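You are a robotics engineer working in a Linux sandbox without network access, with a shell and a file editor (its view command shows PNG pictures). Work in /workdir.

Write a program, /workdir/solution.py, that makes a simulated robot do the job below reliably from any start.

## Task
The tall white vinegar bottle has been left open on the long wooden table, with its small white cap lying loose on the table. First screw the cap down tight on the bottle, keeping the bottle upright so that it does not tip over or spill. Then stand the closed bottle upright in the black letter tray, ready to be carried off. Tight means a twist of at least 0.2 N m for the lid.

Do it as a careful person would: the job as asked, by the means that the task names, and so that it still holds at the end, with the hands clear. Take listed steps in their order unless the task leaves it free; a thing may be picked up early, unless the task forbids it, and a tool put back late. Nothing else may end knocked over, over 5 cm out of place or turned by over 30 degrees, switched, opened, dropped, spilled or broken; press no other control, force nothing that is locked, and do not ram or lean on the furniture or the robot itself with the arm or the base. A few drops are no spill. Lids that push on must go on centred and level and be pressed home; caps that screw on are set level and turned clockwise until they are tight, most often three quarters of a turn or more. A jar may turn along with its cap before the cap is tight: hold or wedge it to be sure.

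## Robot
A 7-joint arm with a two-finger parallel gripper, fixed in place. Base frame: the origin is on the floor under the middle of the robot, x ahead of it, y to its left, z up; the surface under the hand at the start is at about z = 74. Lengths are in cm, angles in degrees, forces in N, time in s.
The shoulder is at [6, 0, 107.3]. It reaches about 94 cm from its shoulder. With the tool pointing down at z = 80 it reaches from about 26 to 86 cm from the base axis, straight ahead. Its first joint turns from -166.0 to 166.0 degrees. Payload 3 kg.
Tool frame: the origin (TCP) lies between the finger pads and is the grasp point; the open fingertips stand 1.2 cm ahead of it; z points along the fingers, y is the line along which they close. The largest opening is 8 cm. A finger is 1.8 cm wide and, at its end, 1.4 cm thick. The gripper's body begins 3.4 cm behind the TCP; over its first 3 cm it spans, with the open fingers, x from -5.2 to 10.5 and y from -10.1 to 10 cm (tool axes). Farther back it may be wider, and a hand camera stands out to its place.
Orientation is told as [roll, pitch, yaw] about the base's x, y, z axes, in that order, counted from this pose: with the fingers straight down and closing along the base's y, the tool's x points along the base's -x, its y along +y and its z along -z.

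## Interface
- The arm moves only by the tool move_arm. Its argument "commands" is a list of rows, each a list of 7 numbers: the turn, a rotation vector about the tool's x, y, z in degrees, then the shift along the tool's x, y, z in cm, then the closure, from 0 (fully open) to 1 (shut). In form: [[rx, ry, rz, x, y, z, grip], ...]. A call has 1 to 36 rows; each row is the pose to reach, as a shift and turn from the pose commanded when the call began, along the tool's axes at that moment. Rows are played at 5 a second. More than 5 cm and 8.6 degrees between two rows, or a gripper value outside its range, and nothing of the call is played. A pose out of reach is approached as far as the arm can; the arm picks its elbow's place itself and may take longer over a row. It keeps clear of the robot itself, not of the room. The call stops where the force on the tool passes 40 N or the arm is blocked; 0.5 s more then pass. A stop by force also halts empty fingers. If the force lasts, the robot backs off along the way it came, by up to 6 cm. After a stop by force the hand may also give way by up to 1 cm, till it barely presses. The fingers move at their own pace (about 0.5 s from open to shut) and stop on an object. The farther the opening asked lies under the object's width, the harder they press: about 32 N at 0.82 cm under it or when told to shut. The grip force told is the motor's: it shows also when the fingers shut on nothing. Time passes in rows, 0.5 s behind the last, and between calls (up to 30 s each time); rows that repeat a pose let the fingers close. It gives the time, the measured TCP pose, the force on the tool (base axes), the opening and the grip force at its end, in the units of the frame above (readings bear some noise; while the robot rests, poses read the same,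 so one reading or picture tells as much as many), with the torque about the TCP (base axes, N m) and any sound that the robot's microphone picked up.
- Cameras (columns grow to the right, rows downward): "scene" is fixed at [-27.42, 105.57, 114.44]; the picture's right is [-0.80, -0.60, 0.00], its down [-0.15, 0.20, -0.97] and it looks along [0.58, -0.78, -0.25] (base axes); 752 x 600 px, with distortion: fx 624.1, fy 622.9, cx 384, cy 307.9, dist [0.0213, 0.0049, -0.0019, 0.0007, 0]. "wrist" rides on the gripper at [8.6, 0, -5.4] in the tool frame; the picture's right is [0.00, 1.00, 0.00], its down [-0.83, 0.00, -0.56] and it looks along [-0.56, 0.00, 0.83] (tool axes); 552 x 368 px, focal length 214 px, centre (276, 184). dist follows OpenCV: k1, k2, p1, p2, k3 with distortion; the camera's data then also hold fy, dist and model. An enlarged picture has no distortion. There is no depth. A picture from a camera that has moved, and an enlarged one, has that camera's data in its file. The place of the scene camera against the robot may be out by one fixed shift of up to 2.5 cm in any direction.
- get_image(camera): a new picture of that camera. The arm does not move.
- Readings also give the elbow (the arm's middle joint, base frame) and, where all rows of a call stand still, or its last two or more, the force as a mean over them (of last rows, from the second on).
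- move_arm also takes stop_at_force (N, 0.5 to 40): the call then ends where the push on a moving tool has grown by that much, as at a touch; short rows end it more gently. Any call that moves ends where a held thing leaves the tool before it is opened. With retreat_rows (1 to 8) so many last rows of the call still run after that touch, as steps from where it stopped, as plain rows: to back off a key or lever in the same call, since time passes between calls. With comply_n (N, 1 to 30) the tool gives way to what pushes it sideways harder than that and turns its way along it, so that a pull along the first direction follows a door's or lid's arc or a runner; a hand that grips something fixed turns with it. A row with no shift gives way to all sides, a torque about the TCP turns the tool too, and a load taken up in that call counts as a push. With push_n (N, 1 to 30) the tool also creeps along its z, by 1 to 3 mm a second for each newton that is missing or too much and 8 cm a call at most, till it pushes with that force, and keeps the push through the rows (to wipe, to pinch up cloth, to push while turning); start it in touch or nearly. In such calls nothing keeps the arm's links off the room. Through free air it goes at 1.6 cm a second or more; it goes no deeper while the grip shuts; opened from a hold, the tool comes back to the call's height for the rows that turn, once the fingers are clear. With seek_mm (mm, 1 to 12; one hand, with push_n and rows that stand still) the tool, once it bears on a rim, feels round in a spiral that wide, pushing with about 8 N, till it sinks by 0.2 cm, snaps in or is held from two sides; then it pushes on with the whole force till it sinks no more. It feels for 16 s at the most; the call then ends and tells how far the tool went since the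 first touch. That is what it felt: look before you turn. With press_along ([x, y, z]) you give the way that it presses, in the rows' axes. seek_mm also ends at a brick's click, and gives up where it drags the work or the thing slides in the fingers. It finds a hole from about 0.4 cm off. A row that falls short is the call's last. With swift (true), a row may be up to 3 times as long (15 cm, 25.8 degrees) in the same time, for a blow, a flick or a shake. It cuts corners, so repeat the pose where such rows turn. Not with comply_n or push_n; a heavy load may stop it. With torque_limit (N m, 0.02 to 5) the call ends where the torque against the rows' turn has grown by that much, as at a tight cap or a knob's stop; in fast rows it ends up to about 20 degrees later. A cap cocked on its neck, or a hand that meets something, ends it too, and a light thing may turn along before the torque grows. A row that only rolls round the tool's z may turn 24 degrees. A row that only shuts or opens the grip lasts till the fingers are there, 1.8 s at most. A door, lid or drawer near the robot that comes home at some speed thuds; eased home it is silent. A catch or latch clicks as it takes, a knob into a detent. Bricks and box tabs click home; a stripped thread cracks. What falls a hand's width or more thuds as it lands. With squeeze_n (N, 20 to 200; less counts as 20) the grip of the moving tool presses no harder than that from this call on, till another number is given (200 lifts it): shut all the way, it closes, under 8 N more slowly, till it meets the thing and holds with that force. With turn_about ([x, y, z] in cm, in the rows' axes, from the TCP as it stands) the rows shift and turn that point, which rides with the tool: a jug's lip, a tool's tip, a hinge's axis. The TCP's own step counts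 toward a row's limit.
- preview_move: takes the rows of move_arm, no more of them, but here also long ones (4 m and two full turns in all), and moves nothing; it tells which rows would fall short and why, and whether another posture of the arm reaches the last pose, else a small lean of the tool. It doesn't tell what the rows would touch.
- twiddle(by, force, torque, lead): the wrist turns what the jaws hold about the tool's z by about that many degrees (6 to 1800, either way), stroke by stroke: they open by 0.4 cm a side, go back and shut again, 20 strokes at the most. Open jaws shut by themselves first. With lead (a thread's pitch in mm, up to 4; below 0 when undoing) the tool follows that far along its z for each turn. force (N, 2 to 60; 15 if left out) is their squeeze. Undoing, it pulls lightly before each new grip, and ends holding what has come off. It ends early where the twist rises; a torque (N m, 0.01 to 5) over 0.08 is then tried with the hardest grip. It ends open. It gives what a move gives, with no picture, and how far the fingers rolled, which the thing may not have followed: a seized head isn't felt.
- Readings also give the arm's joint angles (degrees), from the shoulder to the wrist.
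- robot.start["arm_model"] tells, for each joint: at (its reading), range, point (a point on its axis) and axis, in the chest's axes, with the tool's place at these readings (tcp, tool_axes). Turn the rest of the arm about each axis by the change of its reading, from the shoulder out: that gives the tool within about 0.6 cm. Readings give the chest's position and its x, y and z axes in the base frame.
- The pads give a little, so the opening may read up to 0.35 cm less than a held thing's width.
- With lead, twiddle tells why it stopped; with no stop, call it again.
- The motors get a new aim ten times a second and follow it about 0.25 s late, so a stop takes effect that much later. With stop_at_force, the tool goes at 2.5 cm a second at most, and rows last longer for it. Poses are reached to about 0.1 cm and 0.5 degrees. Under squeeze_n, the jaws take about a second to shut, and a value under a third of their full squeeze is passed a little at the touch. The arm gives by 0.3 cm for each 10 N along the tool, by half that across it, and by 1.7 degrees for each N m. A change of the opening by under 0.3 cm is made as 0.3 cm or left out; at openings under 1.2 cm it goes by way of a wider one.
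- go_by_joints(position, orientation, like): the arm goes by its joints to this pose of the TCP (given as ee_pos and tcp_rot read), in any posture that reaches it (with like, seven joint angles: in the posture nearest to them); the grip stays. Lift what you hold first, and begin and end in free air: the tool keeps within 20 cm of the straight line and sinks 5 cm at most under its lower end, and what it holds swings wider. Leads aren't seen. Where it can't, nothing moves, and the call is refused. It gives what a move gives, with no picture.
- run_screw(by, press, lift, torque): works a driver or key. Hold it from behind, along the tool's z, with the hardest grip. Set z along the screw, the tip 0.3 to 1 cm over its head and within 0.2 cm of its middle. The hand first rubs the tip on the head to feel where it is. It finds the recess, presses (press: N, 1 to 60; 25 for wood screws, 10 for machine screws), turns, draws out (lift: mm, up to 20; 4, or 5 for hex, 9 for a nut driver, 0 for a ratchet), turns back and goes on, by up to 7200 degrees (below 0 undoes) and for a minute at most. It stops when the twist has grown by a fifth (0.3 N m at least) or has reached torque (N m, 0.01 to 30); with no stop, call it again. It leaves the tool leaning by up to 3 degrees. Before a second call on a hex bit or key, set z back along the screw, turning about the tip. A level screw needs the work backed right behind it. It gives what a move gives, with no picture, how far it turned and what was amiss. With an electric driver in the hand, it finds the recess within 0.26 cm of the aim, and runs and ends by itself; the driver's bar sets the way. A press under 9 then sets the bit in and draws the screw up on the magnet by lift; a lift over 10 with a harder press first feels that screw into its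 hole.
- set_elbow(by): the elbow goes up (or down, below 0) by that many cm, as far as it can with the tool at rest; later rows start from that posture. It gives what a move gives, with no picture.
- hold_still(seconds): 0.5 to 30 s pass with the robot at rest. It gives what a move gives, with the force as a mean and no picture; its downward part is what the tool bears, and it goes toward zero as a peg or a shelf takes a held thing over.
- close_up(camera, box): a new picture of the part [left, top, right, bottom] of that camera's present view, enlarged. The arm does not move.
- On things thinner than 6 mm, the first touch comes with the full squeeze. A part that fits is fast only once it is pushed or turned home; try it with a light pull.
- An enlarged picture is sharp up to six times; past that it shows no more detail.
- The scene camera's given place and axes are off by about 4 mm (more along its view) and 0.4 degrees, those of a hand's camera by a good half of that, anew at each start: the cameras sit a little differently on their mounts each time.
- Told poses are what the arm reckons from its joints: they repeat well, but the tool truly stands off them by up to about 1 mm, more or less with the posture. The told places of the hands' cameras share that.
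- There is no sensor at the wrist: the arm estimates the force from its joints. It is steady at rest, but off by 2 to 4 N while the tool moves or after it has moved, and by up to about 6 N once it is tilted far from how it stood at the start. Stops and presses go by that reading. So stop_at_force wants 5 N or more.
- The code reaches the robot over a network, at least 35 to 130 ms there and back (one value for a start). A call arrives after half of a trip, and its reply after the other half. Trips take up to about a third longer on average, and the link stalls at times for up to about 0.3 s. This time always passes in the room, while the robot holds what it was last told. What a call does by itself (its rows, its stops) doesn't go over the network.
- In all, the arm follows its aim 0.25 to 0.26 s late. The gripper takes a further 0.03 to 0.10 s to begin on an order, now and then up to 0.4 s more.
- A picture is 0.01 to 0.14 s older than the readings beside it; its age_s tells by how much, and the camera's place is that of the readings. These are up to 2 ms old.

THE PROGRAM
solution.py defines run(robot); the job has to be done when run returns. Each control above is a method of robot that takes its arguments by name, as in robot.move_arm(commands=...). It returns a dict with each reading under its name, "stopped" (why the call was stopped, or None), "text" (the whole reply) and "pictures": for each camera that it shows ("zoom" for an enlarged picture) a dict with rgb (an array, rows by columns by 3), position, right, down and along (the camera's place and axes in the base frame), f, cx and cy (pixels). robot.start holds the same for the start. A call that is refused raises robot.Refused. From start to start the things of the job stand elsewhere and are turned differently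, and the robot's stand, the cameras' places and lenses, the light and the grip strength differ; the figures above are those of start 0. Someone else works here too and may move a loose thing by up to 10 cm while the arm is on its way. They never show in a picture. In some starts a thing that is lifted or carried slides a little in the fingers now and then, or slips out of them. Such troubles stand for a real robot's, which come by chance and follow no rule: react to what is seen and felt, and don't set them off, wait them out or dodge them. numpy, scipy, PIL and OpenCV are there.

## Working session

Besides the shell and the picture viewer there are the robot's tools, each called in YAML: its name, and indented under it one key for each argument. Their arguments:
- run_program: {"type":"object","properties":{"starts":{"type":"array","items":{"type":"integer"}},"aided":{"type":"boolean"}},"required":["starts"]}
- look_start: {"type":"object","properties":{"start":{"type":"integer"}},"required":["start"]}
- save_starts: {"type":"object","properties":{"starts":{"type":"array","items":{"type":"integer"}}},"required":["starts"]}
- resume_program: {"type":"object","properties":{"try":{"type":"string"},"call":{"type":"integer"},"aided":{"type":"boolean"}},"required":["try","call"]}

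Start 0 reads:
t: 0.0
ee_pos: [45.67, 18.83, 116.15]
tcp_rot: [0.0, 0.0, 0.0]
force: [0.0, 0.0, 0.0]
moment: [0.0, 0.0, 0.0]
opening: 7.99
grip_force: 0.1
joint angles: [22.4, -21.8, 2.6, 128.1, 1.0, 73.7, 24.5]
elbow: [2.1, -1.2, 139.71]
chest position: [0.0, -0.0, 107.28]
chest axes: [[1.0, 0.0, 0.0], [0.0, 1.0, 0.0], [0.0, 0.0, 1.0]]
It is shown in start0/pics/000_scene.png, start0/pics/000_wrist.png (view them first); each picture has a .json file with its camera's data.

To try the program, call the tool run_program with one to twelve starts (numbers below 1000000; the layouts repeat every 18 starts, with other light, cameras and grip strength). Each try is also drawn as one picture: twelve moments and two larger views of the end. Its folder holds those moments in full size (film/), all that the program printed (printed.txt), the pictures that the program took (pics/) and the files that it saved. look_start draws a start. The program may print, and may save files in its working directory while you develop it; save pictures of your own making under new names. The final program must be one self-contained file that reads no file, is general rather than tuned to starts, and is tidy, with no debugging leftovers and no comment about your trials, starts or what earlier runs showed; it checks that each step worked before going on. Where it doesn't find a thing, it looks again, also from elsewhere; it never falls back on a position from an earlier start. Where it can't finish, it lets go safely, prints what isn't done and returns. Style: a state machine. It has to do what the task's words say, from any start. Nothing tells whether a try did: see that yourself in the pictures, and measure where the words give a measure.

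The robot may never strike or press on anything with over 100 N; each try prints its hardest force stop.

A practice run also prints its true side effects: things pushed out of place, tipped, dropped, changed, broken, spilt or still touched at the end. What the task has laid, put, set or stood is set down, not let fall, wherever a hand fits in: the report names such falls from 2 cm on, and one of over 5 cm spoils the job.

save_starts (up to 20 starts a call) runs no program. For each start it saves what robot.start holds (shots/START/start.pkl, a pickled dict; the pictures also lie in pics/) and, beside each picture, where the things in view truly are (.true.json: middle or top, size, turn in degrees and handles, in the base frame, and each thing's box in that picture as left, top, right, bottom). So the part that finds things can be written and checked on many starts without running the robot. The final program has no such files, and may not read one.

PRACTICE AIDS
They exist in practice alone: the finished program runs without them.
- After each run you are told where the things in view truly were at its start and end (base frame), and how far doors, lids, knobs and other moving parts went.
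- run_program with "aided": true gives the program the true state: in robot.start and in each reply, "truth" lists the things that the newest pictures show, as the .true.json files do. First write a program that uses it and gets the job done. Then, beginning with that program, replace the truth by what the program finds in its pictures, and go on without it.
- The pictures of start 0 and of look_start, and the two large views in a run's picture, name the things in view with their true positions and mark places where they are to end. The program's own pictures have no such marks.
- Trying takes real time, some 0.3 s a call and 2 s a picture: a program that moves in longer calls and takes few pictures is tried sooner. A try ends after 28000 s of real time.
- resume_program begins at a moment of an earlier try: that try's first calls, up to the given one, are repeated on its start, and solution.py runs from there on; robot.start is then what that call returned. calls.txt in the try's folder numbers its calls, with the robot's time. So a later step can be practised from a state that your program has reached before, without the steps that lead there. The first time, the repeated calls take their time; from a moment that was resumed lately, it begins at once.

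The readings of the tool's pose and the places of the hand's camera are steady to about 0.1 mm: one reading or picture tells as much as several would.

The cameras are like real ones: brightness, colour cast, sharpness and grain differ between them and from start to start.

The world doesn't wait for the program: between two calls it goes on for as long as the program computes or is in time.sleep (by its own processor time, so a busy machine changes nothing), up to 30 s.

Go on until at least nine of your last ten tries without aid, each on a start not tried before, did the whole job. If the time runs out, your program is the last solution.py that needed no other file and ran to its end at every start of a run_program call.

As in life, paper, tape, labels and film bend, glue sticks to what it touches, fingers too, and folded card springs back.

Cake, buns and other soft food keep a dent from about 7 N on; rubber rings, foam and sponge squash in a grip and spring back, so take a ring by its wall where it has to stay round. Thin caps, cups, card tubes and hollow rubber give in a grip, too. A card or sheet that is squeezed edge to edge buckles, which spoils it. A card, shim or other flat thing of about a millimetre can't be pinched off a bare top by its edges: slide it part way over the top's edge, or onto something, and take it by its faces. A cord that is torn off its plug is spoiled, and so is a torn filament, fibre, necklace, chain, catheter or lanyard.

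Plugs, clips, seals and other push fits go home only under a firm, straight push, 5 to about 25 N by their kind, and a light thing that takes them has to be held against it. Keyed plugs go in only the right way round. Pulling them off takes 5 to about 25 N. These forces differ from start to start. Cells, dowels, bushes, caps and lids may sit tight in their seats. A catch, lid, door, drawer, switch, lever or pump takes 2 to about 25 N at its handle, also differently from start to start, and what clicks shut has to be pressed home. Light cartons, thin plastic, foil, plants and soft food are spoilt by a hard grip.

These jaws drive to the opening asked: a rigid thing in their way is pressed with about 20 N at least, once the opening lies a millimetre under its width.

```bash
cd /workdir; ls -laR . | head -50; cat start0/pics/*.json; nproc; free -g; python3 -c "import cv2, numpy, scipy, PIL; print(cv2.__version__, numpy.__version__, scipy.__version__, PIL.__version__)"; python3 --version; pip list 2>/dev/null
```

```text
.:
total 16
drwxr-xr-x  4 agent agent 4096 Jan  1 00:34 .
drwxr-xr-x 22 root  root  4096 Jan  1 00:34 ..
drwxr-xr-x  2 agent agent 4096 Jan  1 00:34 pics
drwxr-xr-x  3 agent agent 4096 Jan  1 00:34 start0

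./pics:
total 8
drwxr-xr-x 2 agent agent 4096 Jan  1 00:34 .
drwxr-xr-x 4 agent agent 4096 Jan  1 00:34 ..

./start0:
total 12
drwxr-xr-x 3 agent agent 4096 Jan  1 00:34 .
drwxr-xr-x 4 agent agent 4096 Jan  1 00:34 ..
drwxr-xr-x 2 agent agent 4096 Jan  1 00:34 pics

./start0/pics:
total 912
drwxr-xr-x 2 agent agent   4096 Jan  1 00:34 .
drwxr-xr-x 3 agent agent   4096 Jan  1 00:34 ..
-rw-r--r-- 1 agent agent    276 Jan  1  1970 000_scene.json
-rw-r--r-- 1 agent agent 671535 Jan  1  1970 000_scene.png
-rw-r--r-- 1 agent agent    194 Jan  1  1970 000_wrist.json
-rw-r--r-- 1 agent agent 244730 Jan  1  1970 000_wrist.png
{"position": [-27.42, 105.57, 114.44], "right": [-0.8007, -0.5991, 0.0], "down": [-0.1481, 0.1979, -0.969], "along": [0.5805, -0.7758, -0.2472], "f": 624.1, "cx": 384.0, "cy": 307.9, "fy": 622.9, "dist": [0.0213, 0.0049, -0.0019, 0.0007, 0], "model": "radial", "age_s": 0.053}{"position": [37.12, 18.79, 121.56], "right": [-0.0005, 1.0, -0.0002], "down": [0.8267, 0.0006, 0.5626], "along": [0.5626, 0.0001, -0.8267], "f": 214.5, "cx": 276.0, "cy": 184.0, "age_s": 0.046}2
               total        used        free      shared  buff/cache   available
Mem:               3           0           3           0           0           3
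Swap:              0           0           0
4.12.0 2.3.5 1.16.1 12.3.0
Python 3.13.15
```

View /workdir/start0/pics/000_scene.png

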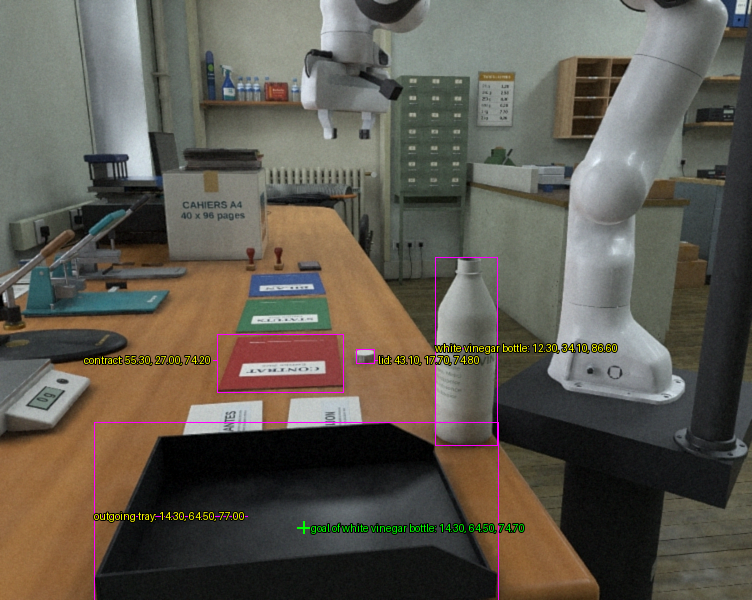

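View /workdir/start0/pics/000_wrist.png

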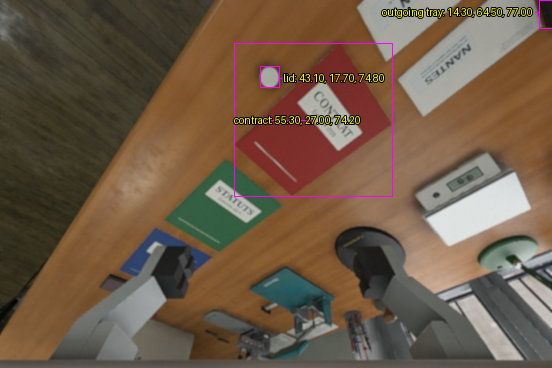

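save_starts:
  starts: [0,1,2,3,4,5,6,7,8,9,10,11,12,13,14,15,16,17]

```text
shots/0: start.pkl, pics/000_scene.true.json, pics/000_wrist.true.json
shots/1: start.pkl, pics/000_scene.true.json, pics/000_wrist.true.json
shots/2: start.pkl, pics/000_scene.true.json, pics/000_wrist.true.json
shots/3: start.pkl, pics/000_scene.true.json, pics/000_wrist.true.json
shots/4: start.pkl, pics/000_scene.true.json, pics/000_wrist.true.json
shots/5: start.pkl, pics/000_scene.true.json, pics/000_wrist.true.json
shots/6: start.pkl, pics/000_scene.true.json, pics/000_wrist.true.json
shots/7: start.pkl, pics/000_scene.true.json, pics/000_wrist.true.json
shots/8: start.pkl, pics/000_scene.true.json, pics/000_wrist.true.json
shots/9: start.pkl, pics/000_scene.true.json, pics/000_wrist.true.json
shots/10: start.pkl, pics/000_scene.true.json, pics/000_wrist.true.json
shots/11: start.pkl, pics/000_scene.true.json, pics/000_wrist.true.json
shots/12: start.pkl, pics/000_scene.true.json, pics/000_wrist.true.json
shots/13: start.pkl, pics/000_scene.true.json, pics/000_wrist.true.json
shots/14: start.pkl, pics/000_scene.true.json, pics/000_wrist.true.json
shots/15: start.pkl, pics/000_scene.true.json, pics/000_wrist.true.json
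shots/16: start.pkl, pics/000_scene.true.json, pics/000_wrist.true.json
shots/17: start.pkl, pics/000_scene.true.json, pics/000_wrist.true.json
```

```bash
cd /workdir; ls shots/0 shots/0/pics; cat shots/0/pics/*.true.json; python3 -c "
import pickle
s=pickle.load(open('shots/0/start.pkl','rb'))
for k,v in s.items():
    if k=='pictures':
        for c,p in v.items(): print(c,{a:(b if a!='rgb' else b.shape) for a,b in p.items()})
    else: print(k,repr(v))
"
```

```text
shots/0:
pics
start.pkl

shots/0/pics:
000_scene.json
000_scene.png
000_scene.true.json
000_wrist.json
000_wrist.png
000_wrist.true.json
{"time_s": 0.0, "things": [{"name": "white vinegar bottle", "centre": [12.3, 34.1, 86.6], "size": [8.0, 8.0, 25.3], "yaw": -58.0, "tilt": 0, "foot_top_z": [74.0, 99.3], "box": [435, 257, 497, 445]}, {"name": "outgoing tray", "centre": [14.3, 64.5, 77.0], "size": [25.6, 34.0, 6.0], "yaw": -45.0, "tilt": 0, "foot_top_z": [74.0, 80.0], "box": [94, 422, 498, 615]}, {"name": "lid", "centre": [43.1, 17.7, 74.8], "size": [3.6, 3.6, 1.6], "yaw": -45.0, "tilt": 0, "foot_top_z": [74.0, 75.6], "box": [356, 349, 374, 363]}, {"name": "contract", "centre": [55.3, 27.0, 74.2], "size": [21.0, 29.7, 0.4], "yaw": 43.0, "tilt": 0, "foot_top_z": [74.0, 74.4], "box": [217, 334, 343, 392]}]}{"time_s": 0.0, "things": [{"name": "white vinegar bottle", "centre": [12.3, 34.1, 86.6], "size": [8.0, 8.0, 25.3], "yaw": -58.0, "tilt": 0, "foot_top_z": [74.0, 99.3]}, {"name": "outgoing tray", "centre": [14.3, 64.5, 77.0], "size": [25.6, 34.0, 6.0], "yaw": -45.0, "tilt": 0, "foot_top_z": [74.0, 80.0], "box": [539, 0, 552, 28]}, {"name": "lid", "centre": [43.1, 17.7, 74.8], "size": [3.6, 3.6, 1.6], "yaw": -45.0, "tilt": 0, "foot_top_z": [74.0, 75.6], "box": [260, 66, 279, 87]}, {"name": "contract", "centre":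 [55.3, 27.0, 74.2], "size": [21.0, 29.7, 0.4], "yaw": 43.0, "tilt": 0, "foot_top_z": [74.0, 74.4], "box": [234, 43, 392, 196]}]}stopped None
text 't: 0.0\nee_pos: [45.67, 18.83, 116.15]\ntcp_rot: [0.0, 0.0, 0.0]\nforce: [0.0, 0.0, 0.0]\nmoment: [0.0, 0.0, 0.0]\nopening: 7.99\ngrip_force: 0.1\njoint angles: [22.4, -21.8, 2.6, 128.1, 1.0, 73.7, 24.5]\nelbow: [2.1, -1.2, 139.71]\nchest position: [0.0, -0.0, 107.28]\nchest axes: [[1.0, 0.0, 0.0], [0.0, 1.0, 0.0], [0.0, 0.0, 1.0]]'
t 0.0
ee_pos [45.67, 18.83, 116.15]
tcp_rot [0.0, 0.0, 0.0]
force [0.0, 0.0, 0.0]
moment [0.0, 0.0, 0.0]
opening 7.99
grip_force 0.1
joint angles [22.4, -21.8, 2.6, 128.1, 1.0, 73.7, 24.5]
elbow [2.1, -1.2, 139.71]
chest position [0.0, -0.0, 107.28]
chest axes [[1.0, 0.0, 0.0], [0.0, 1.0, 0.0], [0.0, 0.0, 1.0]]
scene {'position': array([-27.42, 105.57, 114.44]), 'right': array([-0.8007, -0.5991,  0.    ]), 'down': array([-0.1481,  0.1979, -0.969 ]), 'along': array([ 0.5805, -0.7758, -0.2472]), 'f': 624.1, 'cx': 384.0, 'cy': 307.9, 'fy': 622.9, 'dist': array([ 0.0213,  0.0049, -0.0019,  0.0007,  0.    ]), 'model': 'radial', 'age_s': 0.053, 'rgb': (600, 752, 3)}
wrist {'position': array([ 37.12,  18.79, 121.56]), 'right': array([-5.e-04,  1.e+00, -2.e-04]), 'down': array([8.267e-01, 6.000e-04, 5.626e-01]), 'along': array([ 5.626e-01,  1.000e-04, -8.267e-01]), 'f': 214.5, 'cx': 276.0, 'cy': 184.0, 'age_s': 0.046, 'rgb': (368, 552, 3)}
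arm_model {'at': [22.37, -21.81, 2.62, 128.08, 1.02, 73.7, 24.53], 'range': [[-164.0, 164.0], [-99.0, 99.0], [-164.0, 164.0], [6.0, 174.0], [-164.0, 164.0], [-33.0, 179.0], [-209.0, 119.0]], 'point': [[6.0, 0.0, 0.0], [6.0, 0.0, 0.0], [-4.86, -4.47, 29.34], [2.07, -1.21, 32.4], [37.65, 15.18, 29.55], [37.65, 15.18, 29.55], [45.66, 18.83, 18.85]], 'axis': [[0.0, 0.0, 1.0], [-0.3806, 0.9248, 0.0], [-0.3436, -0.1414, 0.9284], [-0.4194, 0.9076, -0.017], [0.8733, 0.3983, -0.2805], [-0.4149, 0.9099, 0.0001], [0.0, 0.0001, -1.0]], 'slides': [False, False, False, False, False, False, False], 'tcp': [45.66, 18.83, 8.85], 'tool_axes': [[-1.0, 0.0002, 0.0], [0.0002, 1.0, 0.0001], [0.0, 0.0001, -1.0]]}
```

```bash
cd /workdir; python3 -c "
import pickle,json
from PIL import Image
import numpy as np
for i in range(18):
    s=pickle.load(open(f'shots/{i}/start.pkl','rb'))
    p=s['pictures']['scene']
    print(i,s['ee_pos'],s['tcp_rot'],p['position'],p['along'],p['f'],p['rgb'].shape,s['pictures']['wrist']['f'],s['pictures']['wrist']['rgb'].shape)
    t=json.load(open(f'shots/{i}/pics/000_scene.true.json'))
    print('   ',t)
for k in range(3):
    im=Image.new('RGB',(752*3,600*2))
    for j in range(6):
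        s=pickle.load(open(f'shots/{k*6+j}/start.pkl','rb'))
        im.paste(Image.fromarray(s['pictures']['scene']['rgb']),(752*(j%3),600*(j//3)))
    im.save(f'/tmp/sc{k}.png')
im=Image.new('RGB',(552*4,368*5))
for j in range(18):
    s=pickle.load(open(f'shots/{j}/start.pkl','rb'))
    im.paste(Image.fromarray(s['pictures']['wrist']['rgb']),(552*(j%4),368*(j//4)))
im.save('/tmp/wr.png')
"
```

```text
0 [45.67, 18.83, 116.15] [0.0, 0.0, 0.0] [-27.42 105.57 114.44] [ 0.5805 -0.7758 -0.2472] 624.1 (600, 752, 3) 214.5 (368, 552, 3)
    {'time_s': 0.0, 'things': [{'name': 'white vinegar bottle', 'centre': [12.3, 34.1, 86.6], 'size': [8.0, 8.0, 25.3], 'yaw': -58.0, 'tilt': 0, 'foot_top_z': [74.0, 99.3], 'box': [435, 257, 497, 445]}, {'name': 'outgoing tray', 'centre': [14.3, 64.5, 77.0], 'size': [25.6, 34.0, 6.0], 'yaw': -45.0, 'tilt': 0, 'foot_top_z': [74.0, 80.0], 'box': [94, 422, 498, 615]}, {'name': 'lid', 'centre': [43.1, 17.7, 74.8], 'size': [3.6, 3.6, 1.6], 'yaw': -45.0, 'tilt': 0, 'foot_top_z': [74.0, 75.6], 'box': [356, 349, 374, 363]}, {'name': 'contract', 'centre': [55.3, 27.0, 74.2], 'size': [21.0, 29.7, 0.4], 'yaw': 43.0, 'tilt': 0, 'foot_top_z': [74.0, 74.4], 'box': [217, 334, 343, 392]}]}
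1 [-6.53, 40.74, 121.66] [0.0, 0.0, 0.0] [-60.15  44.58 124.82] [ 0.9433 -0.018  -0.3314] 699.8 (600, 752, 3) 214.5 (368, 552, 3)
    {'time_s': 0.0, 'things': [{'name': 'white vinegar bottle', 'centre': [29.5, 35.9, 86.6], 'size': [8.0, 8.0, 25.3], 'yaw': 109.0, 'tilt': 0, 'foot_top_z': [74.0, 99.3], 'box': [405, 253, 464, 435]}, {'name': 'outgoing tray', 'centre': [17.6, 74.9, 77.0], 'size': [25.6, 34.0, 6.0], 'yaw': -45.0, 'tilt': 0, 'foot_top_z': [74.0, 80.0], 'box': [-3, 364, 300, 588]}]}
2 [25.12, 36.29, 121.4] [0.0, 0.0, 0.1] [ 98.93   3.31 135.42] [-0.8     0.4024 -0.4451] 612.8 (600, 752, 3) 214.5 (368, 552, 3)
    {'time_s': 0.0, 'things': [{'name': 'white vinegar bottle', 'centre': [36.8, 23.3, 86.6], 'size': [8.0, 8.0, 25.3], 'yaw': -97.0, 'tilt': 0, 'foot_top_z': [74.0, 99.3], 'box': [281, 322, 348, 507]}, {'name': 'outgoing tray', 'centre': [25.0, 81.6, 77.0], 'size': [25.6, 34.0, 6.0], 'yaw': -43.0, 'tilt': 0, 'foot_top_z': [74.0, 80.0], 'box': [483, 290, 696, 404]}]}
3 [16.02, 38.69, 119.48] [0.0, 0.0, 0.1] [ 92.51 -54.85 137.31] [-0.5161  0.7841 -0.3448] 816.5 (600, 752, 3) 214.5 (368, 552, 3)
    {'time_s': 0.0, 'things': [{'name': 'white vinegar bottle', 'centre': [27.6, 30.5, 86.6], 'size': [8.0, 8.0, 25.3], 'yaw': -51.0, 'tilt': 0, 'foot_top_z': [74.0, 99.3], 'box': [302, 288, 360, 465]}, {'name': 'outgoing tray', 'centre': [33.8, 77.3, 77.0], 'size': [25.6, 34.0, 6.0], 'yaw': -51.0, 'tilt': 0, 'foot_top_z': [74.0, 80.0], 'box': [408, 300, 620, 389]}]}
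4 [47.41, 29.29, 118.5] [0.0, -0.1, 0.1] [ 69.28 -34.98 115.17] [-0.5107  0.8376 -0.194 ] 676.6 (600, 752, 3) 214.5 (368, 552, 3)
    {'time_s': 0.0, 'things': [{'name': 'white vinegar bottle', 'centre': [31.5, 21.7, 86.6], 'size': [8.0, 8.0, 25.3], 'yaw': 135.0, 'tilt': 0, 'foot_top_z': [74.0, 99.3], 'box': [307, 317, 386, 567]}, {'name': 'outgoing tray', 'centre': [32.5, 77.8, 77.0], 'size': [25.6, 34.0, 6.0], 'yaw': -36.0, 'tilt': 0, 'foot_top_z': [74.0, 80.0], 'box': [412, 344, 661, 442]}]}
5 [39.13, 18.6, 119.76] [-0.1, 0.0, 0.0] [ 99.79 -10.72 133.42] [-0.8066  0.4058 -0.4298] 667.1 (600, 752, 3) 214.5 (368, 552, 3)
    {'time_s': 0.0, 'things': [{'name': 'white vinegar bottle', 'centre': [48.2, 6.4, 86.6], 'size': [8.0, 8.0, 25.3], 'yaw': 57.0, 'tilt': 0, 'foot_top_z': [74.0, 99.3], 'box': [259, 373, 346, 607]}, {'name': 'outgoing tray', 'centre': [22.6, 65.7, 77.0], 'size': [25.6, 34.0, 6.0], 'yaw': -45.0, 'tilt': 0, 'foot_top_z': [74.0, 80.0], 'box': [463, 288, 690, 411]}]}
6 [44.21, 8.72, 115.1] [0.0, 0.0, 0.0] [ 42.3  -38.69 127.53] [-0.1714  0.923  -0.3446] 801.1 (600, 752, 3) 214.5 (368, 552, 3)
    {'time_s': 0.0, 'things': [{'name': 'white vinegar bottle', 'centre': [36.6, 22.3, 86.6], 'size': [8.0, 8.0, 25.3], 'yaw': 38.0, 'tilt': 0, 'foot_top_z': [74.0, 99.3], 'box': [400, 351, 496, 617]}, {'name': 'outgoing tray', 'centre': [25.6, 80.5, 77.0], 'size': [25.6, 34.0, 6.0], 'yaw': -45.0, 'tilt': 0, 'foot_top_z': [74.0, 80.0], 'box': [283, 279, 549, 410]}, {'name': 'lid', 'centre': [50.2, 24.7, 74.8], 'size': [3.6, 3.6, 1.6], 'yaw': -45.0, 'tilt': 0, 'foot_top_z': [74.0, 75.6], 'box': [572, 581, 614, 617]}]}
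7 [40.0, 22.35, 118.91] [0.0, 0.0, 0.1] [ 86.98 -21.78 122.26] [-0.5892  0.7503 -0.2998] 687.1 (600, 752, 3) 214.5 (368, 552, 3)
    {'time_s': 0.0, 'things': [{'name': 'white vinegar bottle', 'centre': [68.4, 27.7, 86.6], 'size': [8.0, 8.0, 25.3], 'yaw': -64.0, 'tilt': 0, 'foot_top_z': [74.0, 99.3], 'box': [530, 370, 644, 615]}, {'name': 'outgoing tray', 'centre': [36.0, 79.2, 77.0], 'size': [25.6, 34.0, 6.0], 'yaw': -45.0, 'tilt': 0, 'foot_top_z': [74.0, 80.0], 'box': [412, 314, 652, 410]}]}
8 [10.32, 41.89, 122.61] [0.0, 0.0, 0.0] [112.74 -23.4  150.17] [-0.6876  0.577  -0.4407] 816.5 (600, 752, 3) 214.5 (368, 552, 3)
    {'time_s': 0.0, 'things': [{'name': 'white vinegar bottle', 'centre': [36.2, 36.3, 86.6], 'size': [8.0, 8.0, 25.3], 'yaw': -54.0, 'tilt': 0, 'foot_top_z': [74.0, 99.3], 'box': [337, 314, 396, 487]}, {'name': 'outgoing tray', 'centre': [27.6, 78.4, 77.0], 'size': [25.6, 34.0, 6.0], 'yaw': -45.0, 'tilt': 0, 'foot_top_z': [74.0, 80.0], 'box': [420, 299, 625, 401]}]}
9 [-6.99, 45.67, 112.56] [0.0, 0.0, 0.0] [ 81.9  -13.71 120.56] [-0.7346  0.6163 -0.2839] 697.1 (600, 752, 3) 214.5 (368, 552, 3)
    {'time_s': 0.0, 'things': [{'name': 'white vinegar bottle', 'centre': [18.0, 33.5, 86.6], 'size': [8.0, 8.0, 25.3], 'yaw': 36.0, 'tilt': 0, 'foot_top_z': [74.0, 99.3], 'box': [303, 279, 373, 491]}, {'name': 'outgoing tray', 'centre': [16.6, 73.9, 77.0], 'size': [25.6, 34.0, 6.0], 'yaw': -45.0, 'tilt': 0, 'foot_top_z': [74.0, 80.0], 'box': [428, 329, 670, 429]}]}
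10 [43.62, 7.14, 123.15] [0.0, 0.0, 0.0] [112.96  12.56 116.49] [-0.9335  0.3008 -0.1952] 638.6 (600, 752, 3) 214.5 (368, 552, 3)
    {'time_s': 0.0, 'things': [{'name': 'white vinegar bottle', 'centre': [43.3, 19.6, 86.6], 'size': [8.0, 8.0, 25.3], 'yaw': 166.0, 'tilt': 0, 'foot_top_z': [74.0, 99.3], 'box': [220, 324, 295, 553]}, {'name': 'outgoing tray', 'centre': [25.4, 75.6, 77.0], 'size': [25.6, 34.0, 6.0], 'yaw': -45.0, 'tilt': 0, 'foot_top_z': [74.0, 80.0], 'box': [459, 367, 696, 481]}]}
11 [29.39, 44.8, 117.09] [0.0, 0.0, 0.0] [-31.55  92.17 130.22] [ 0.6958 -0.5696 -0.4374] 600.2 (600, 752, 3) 214.5 (368, 552, 3)
    {'time_s': 0.0, 'things': [{'name': 'white vinegar bottle', 'centre': [28.1, 29.8, 86.6], 'size': [8.0, 8.0, 25.3], 'yaw': -133.0, 'tilt': 0, 'foot_top_z': [74.0, 99.3], 'box': [422, 235, 478, 394]}, {'name': 'outgoing tray', 'centre': [28.5, 71.6, 77.0], 'size': [25.6, 34.0, 6.0], 'yaw': -45.0, 'tilt': 0, 'foot_top_z': [74.0, 80.0], 'box': [5, 393, 356, 595]}]}
12 [33.47, 27.82, 115.04] [0.0, 0.0, 0.0] [ 92.49  -9.86 113.89] [-0.7602  0.6221 -0.1875] 729.5 (600, 752, 3) 214.5 (368, 552, 3)
    {'time_s': 0.0, 'things': [{'name': 'white vinegar bottle', 'centre': [26.4, 44.8, 86.6], 'size': [8.0, 8.0, 25.3], 'yaw': 28.0, 'tilt': 0, 'foot_top_z': [74.0, 99.3], 'box': [364, 280, 432, 494]}, {'name': 'outgoing tray', 'centre': [22.0, 84.0, 77.0], 'size': [25.6, 34.0, 6.0], 'yaw': -45.0, 'tilt': 0, 'foot_top_z': [74.0, 80.0], 'box': [459, 351, 703, 440]}, {'name': 'lid', 'centre': [46.7, 28.3, 74.8], 'size': [3.6, 3.6, 1.6], 'yaw': -45.0, 'tilt': 0, 'foot_top_z': [74.0, 75.6], 'box': [385, 580, 425, 617]}]}
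13 [35.82, 16.52, 114.2] [0.0, 0.1, 0.0] [-44.88  89.38 132.64] [ 0.734  -0.4921 -0.4681] 601.9 (600, 752, 3) 214.5 (368, 552, 3)
    {'time_s': 0.0, 'things': [{'name': 'white vinegar bottle', 'centre': [17.0, 37.8, 86.6], 'size': [8.0, 8.0, 25.3], 'yaw': -177.0, 'tilt': 0, 'foot_top_z': [74.0, 99.3], 'box': [404, 241, 461, 404]}, {'name': 'outgoing tray', 'centre': [17.7, 75.0, 77.0], 'size': [25.6, 34.0, 6.0], 'yaw': -45.0, 'tilt': 0, 'foot_top_z': [74.0, 80.0], 'box': [5, 374, 351, 584]}, {'name': 'lid', 'centre': [43.1, 24.7, 74.8], 'size': [3.6, 3.6, 1.6], 'yaw': -45.0, 'tilt': 0, 'foot_top_z': [74.0, 75.6], 'box': [392, 297, 407, 312]}]}
14 [33.28, 34.31, 119.94] [-0.1, 0.0, -0.3] [ 99.14  13.48 130.18] [-0.875   0.2585 -0.4093] 692.5 (600, 752, 3) 214.5 (368, 552, 3)
    {'time_s': 0.0, 'things': [{'name': 'white vinegar bottle', 'centre': [36.9, 26.9, 86.6], 'size': [8.0, 8.0, 25.3], 'yaw': -80.0, 'tilt': 0, 'foot_top_z': [74.0, 99.3], 'box': [291, 314, 368, 539]}, {'name': 'outgoing tray', 'centre': [18.2, 68.4, 77.0], 'size': [25.6, 34.0, 6.0], 'yaw': -45.0, 'tilt': 0, 'foot_top_z': [74.0, 80.0], 'box': [435, 308, 704, 463]}]}
15 [52.91, 5.86, 116.46] [0.1, -0.1, 0.0] [ 20.83 132.25 129.46] [ 0.1495 -0.911  -0.3843] 669.7 (600, 752, 3) 214.5 (368, 552, 3)
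    {'time_s': 0.0, 'things': [{'name': 'white vinegar bottle', 'centre': [54.6, 31.4, 86.6], 'size': [8.0, 8.0, 25.3], 'yaw': -148.0, 'tilt': 0, 'foot_top_z': [74.0, 99.3], 'box': [253, 222, 306, 374]}, {'name': 'outgoing tray', 'centre': [29.9, 78.4, 77.0], 'size': [25.6, 34.0, 6.0], 'yaw': -48.0, 'tilt': 0, 'foot_top_z': [74.0, 80.0], 'box': [176, 444, 583, 615]}]}
16 [41.74, 19.55, 114.61] [0.0, 0.0, 0.1] [-18.66 115.99 128.3 ] [ 0.519  -0.7452 -0.4187] 590.5 (600, 752, 3) 214.5 (368, 552, 3)
    {'time_s': 0.0, 'things': [{'name': 'white vinegar bottle', 'centre': [24.7, 34.3, 86.6], 'size': [8.0, 8.0, 25.3], 'yaw': 29.0, 'tilt': 0, 'foot_top_z': [74.0, 99.3], 'box': [429, 225, 481, 376]}, {'name': 'outgoing tray', 'centre': [19.0, 76.2, 77.0], 'size': [25.6, 34.0, 6.0], 'yaw': -45.0, 'tilt': 0, 'foot_top_z': [74.0, 80.0], 'box': [141, 413, 495, 615]}, {'name': 'lid', 'centre': [46.7, 28.3, 74.8], 'size': [3.6, 3.6, 1.6], 'yaw': -45.0, 'tilt': 0, 'foot_top_z': [74.0, 75.6], 'box': [362, 311, 380, 326]}]}
17 [34.61, 32.87, 114.08] [0.0, 0.0, 0.1] [  2.87 126.48 114.2 ] [ 0.2499 -0.9383 -0.2388] 801.6 (600, 752, 3) 214.5 (368, 552, 3)
    {'time_s': 0.0, 'things': [{'name': 'white vinegar bottle', 'centre': [36.9, 26.0, 86.6], 'size': [8.0, 8.0, 25.3], 'yaw': -91.0, 'tilt': 0, 'foot_top_z': [74.0, 99.3], 'box': [293, 211, 354, 401]}, {'name': 'outgoing tray', 'centre': [18.9, 69.2, 77.0], 'size': [25.6, 34.0, 6.0], 'yaw': -45.0, 'tilt': 0, 'foot_top_z': [74.0, 80.0], 'box': [117, 437, 620, 617]}, {'name': 'lid', 'centre': [46.7, 21.2, 74.8], 'size': [3.6, 3.6, 1.6], 'yaw': -45.0, 'tilt': 0, 'foot_top_z': [74.0, 75.6], 'box': [261, 361, 285, 379]}, {'name': 'letter', 'centre': [33.8, 49.4, 74.1], 'size': [22.0, 11.0, 0.3], 'yaw': -48.0, 'tilt': 0, 'foot_top_z': [74.0,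 74.3], 'box': [210, 419, 329, 474]}]}
```

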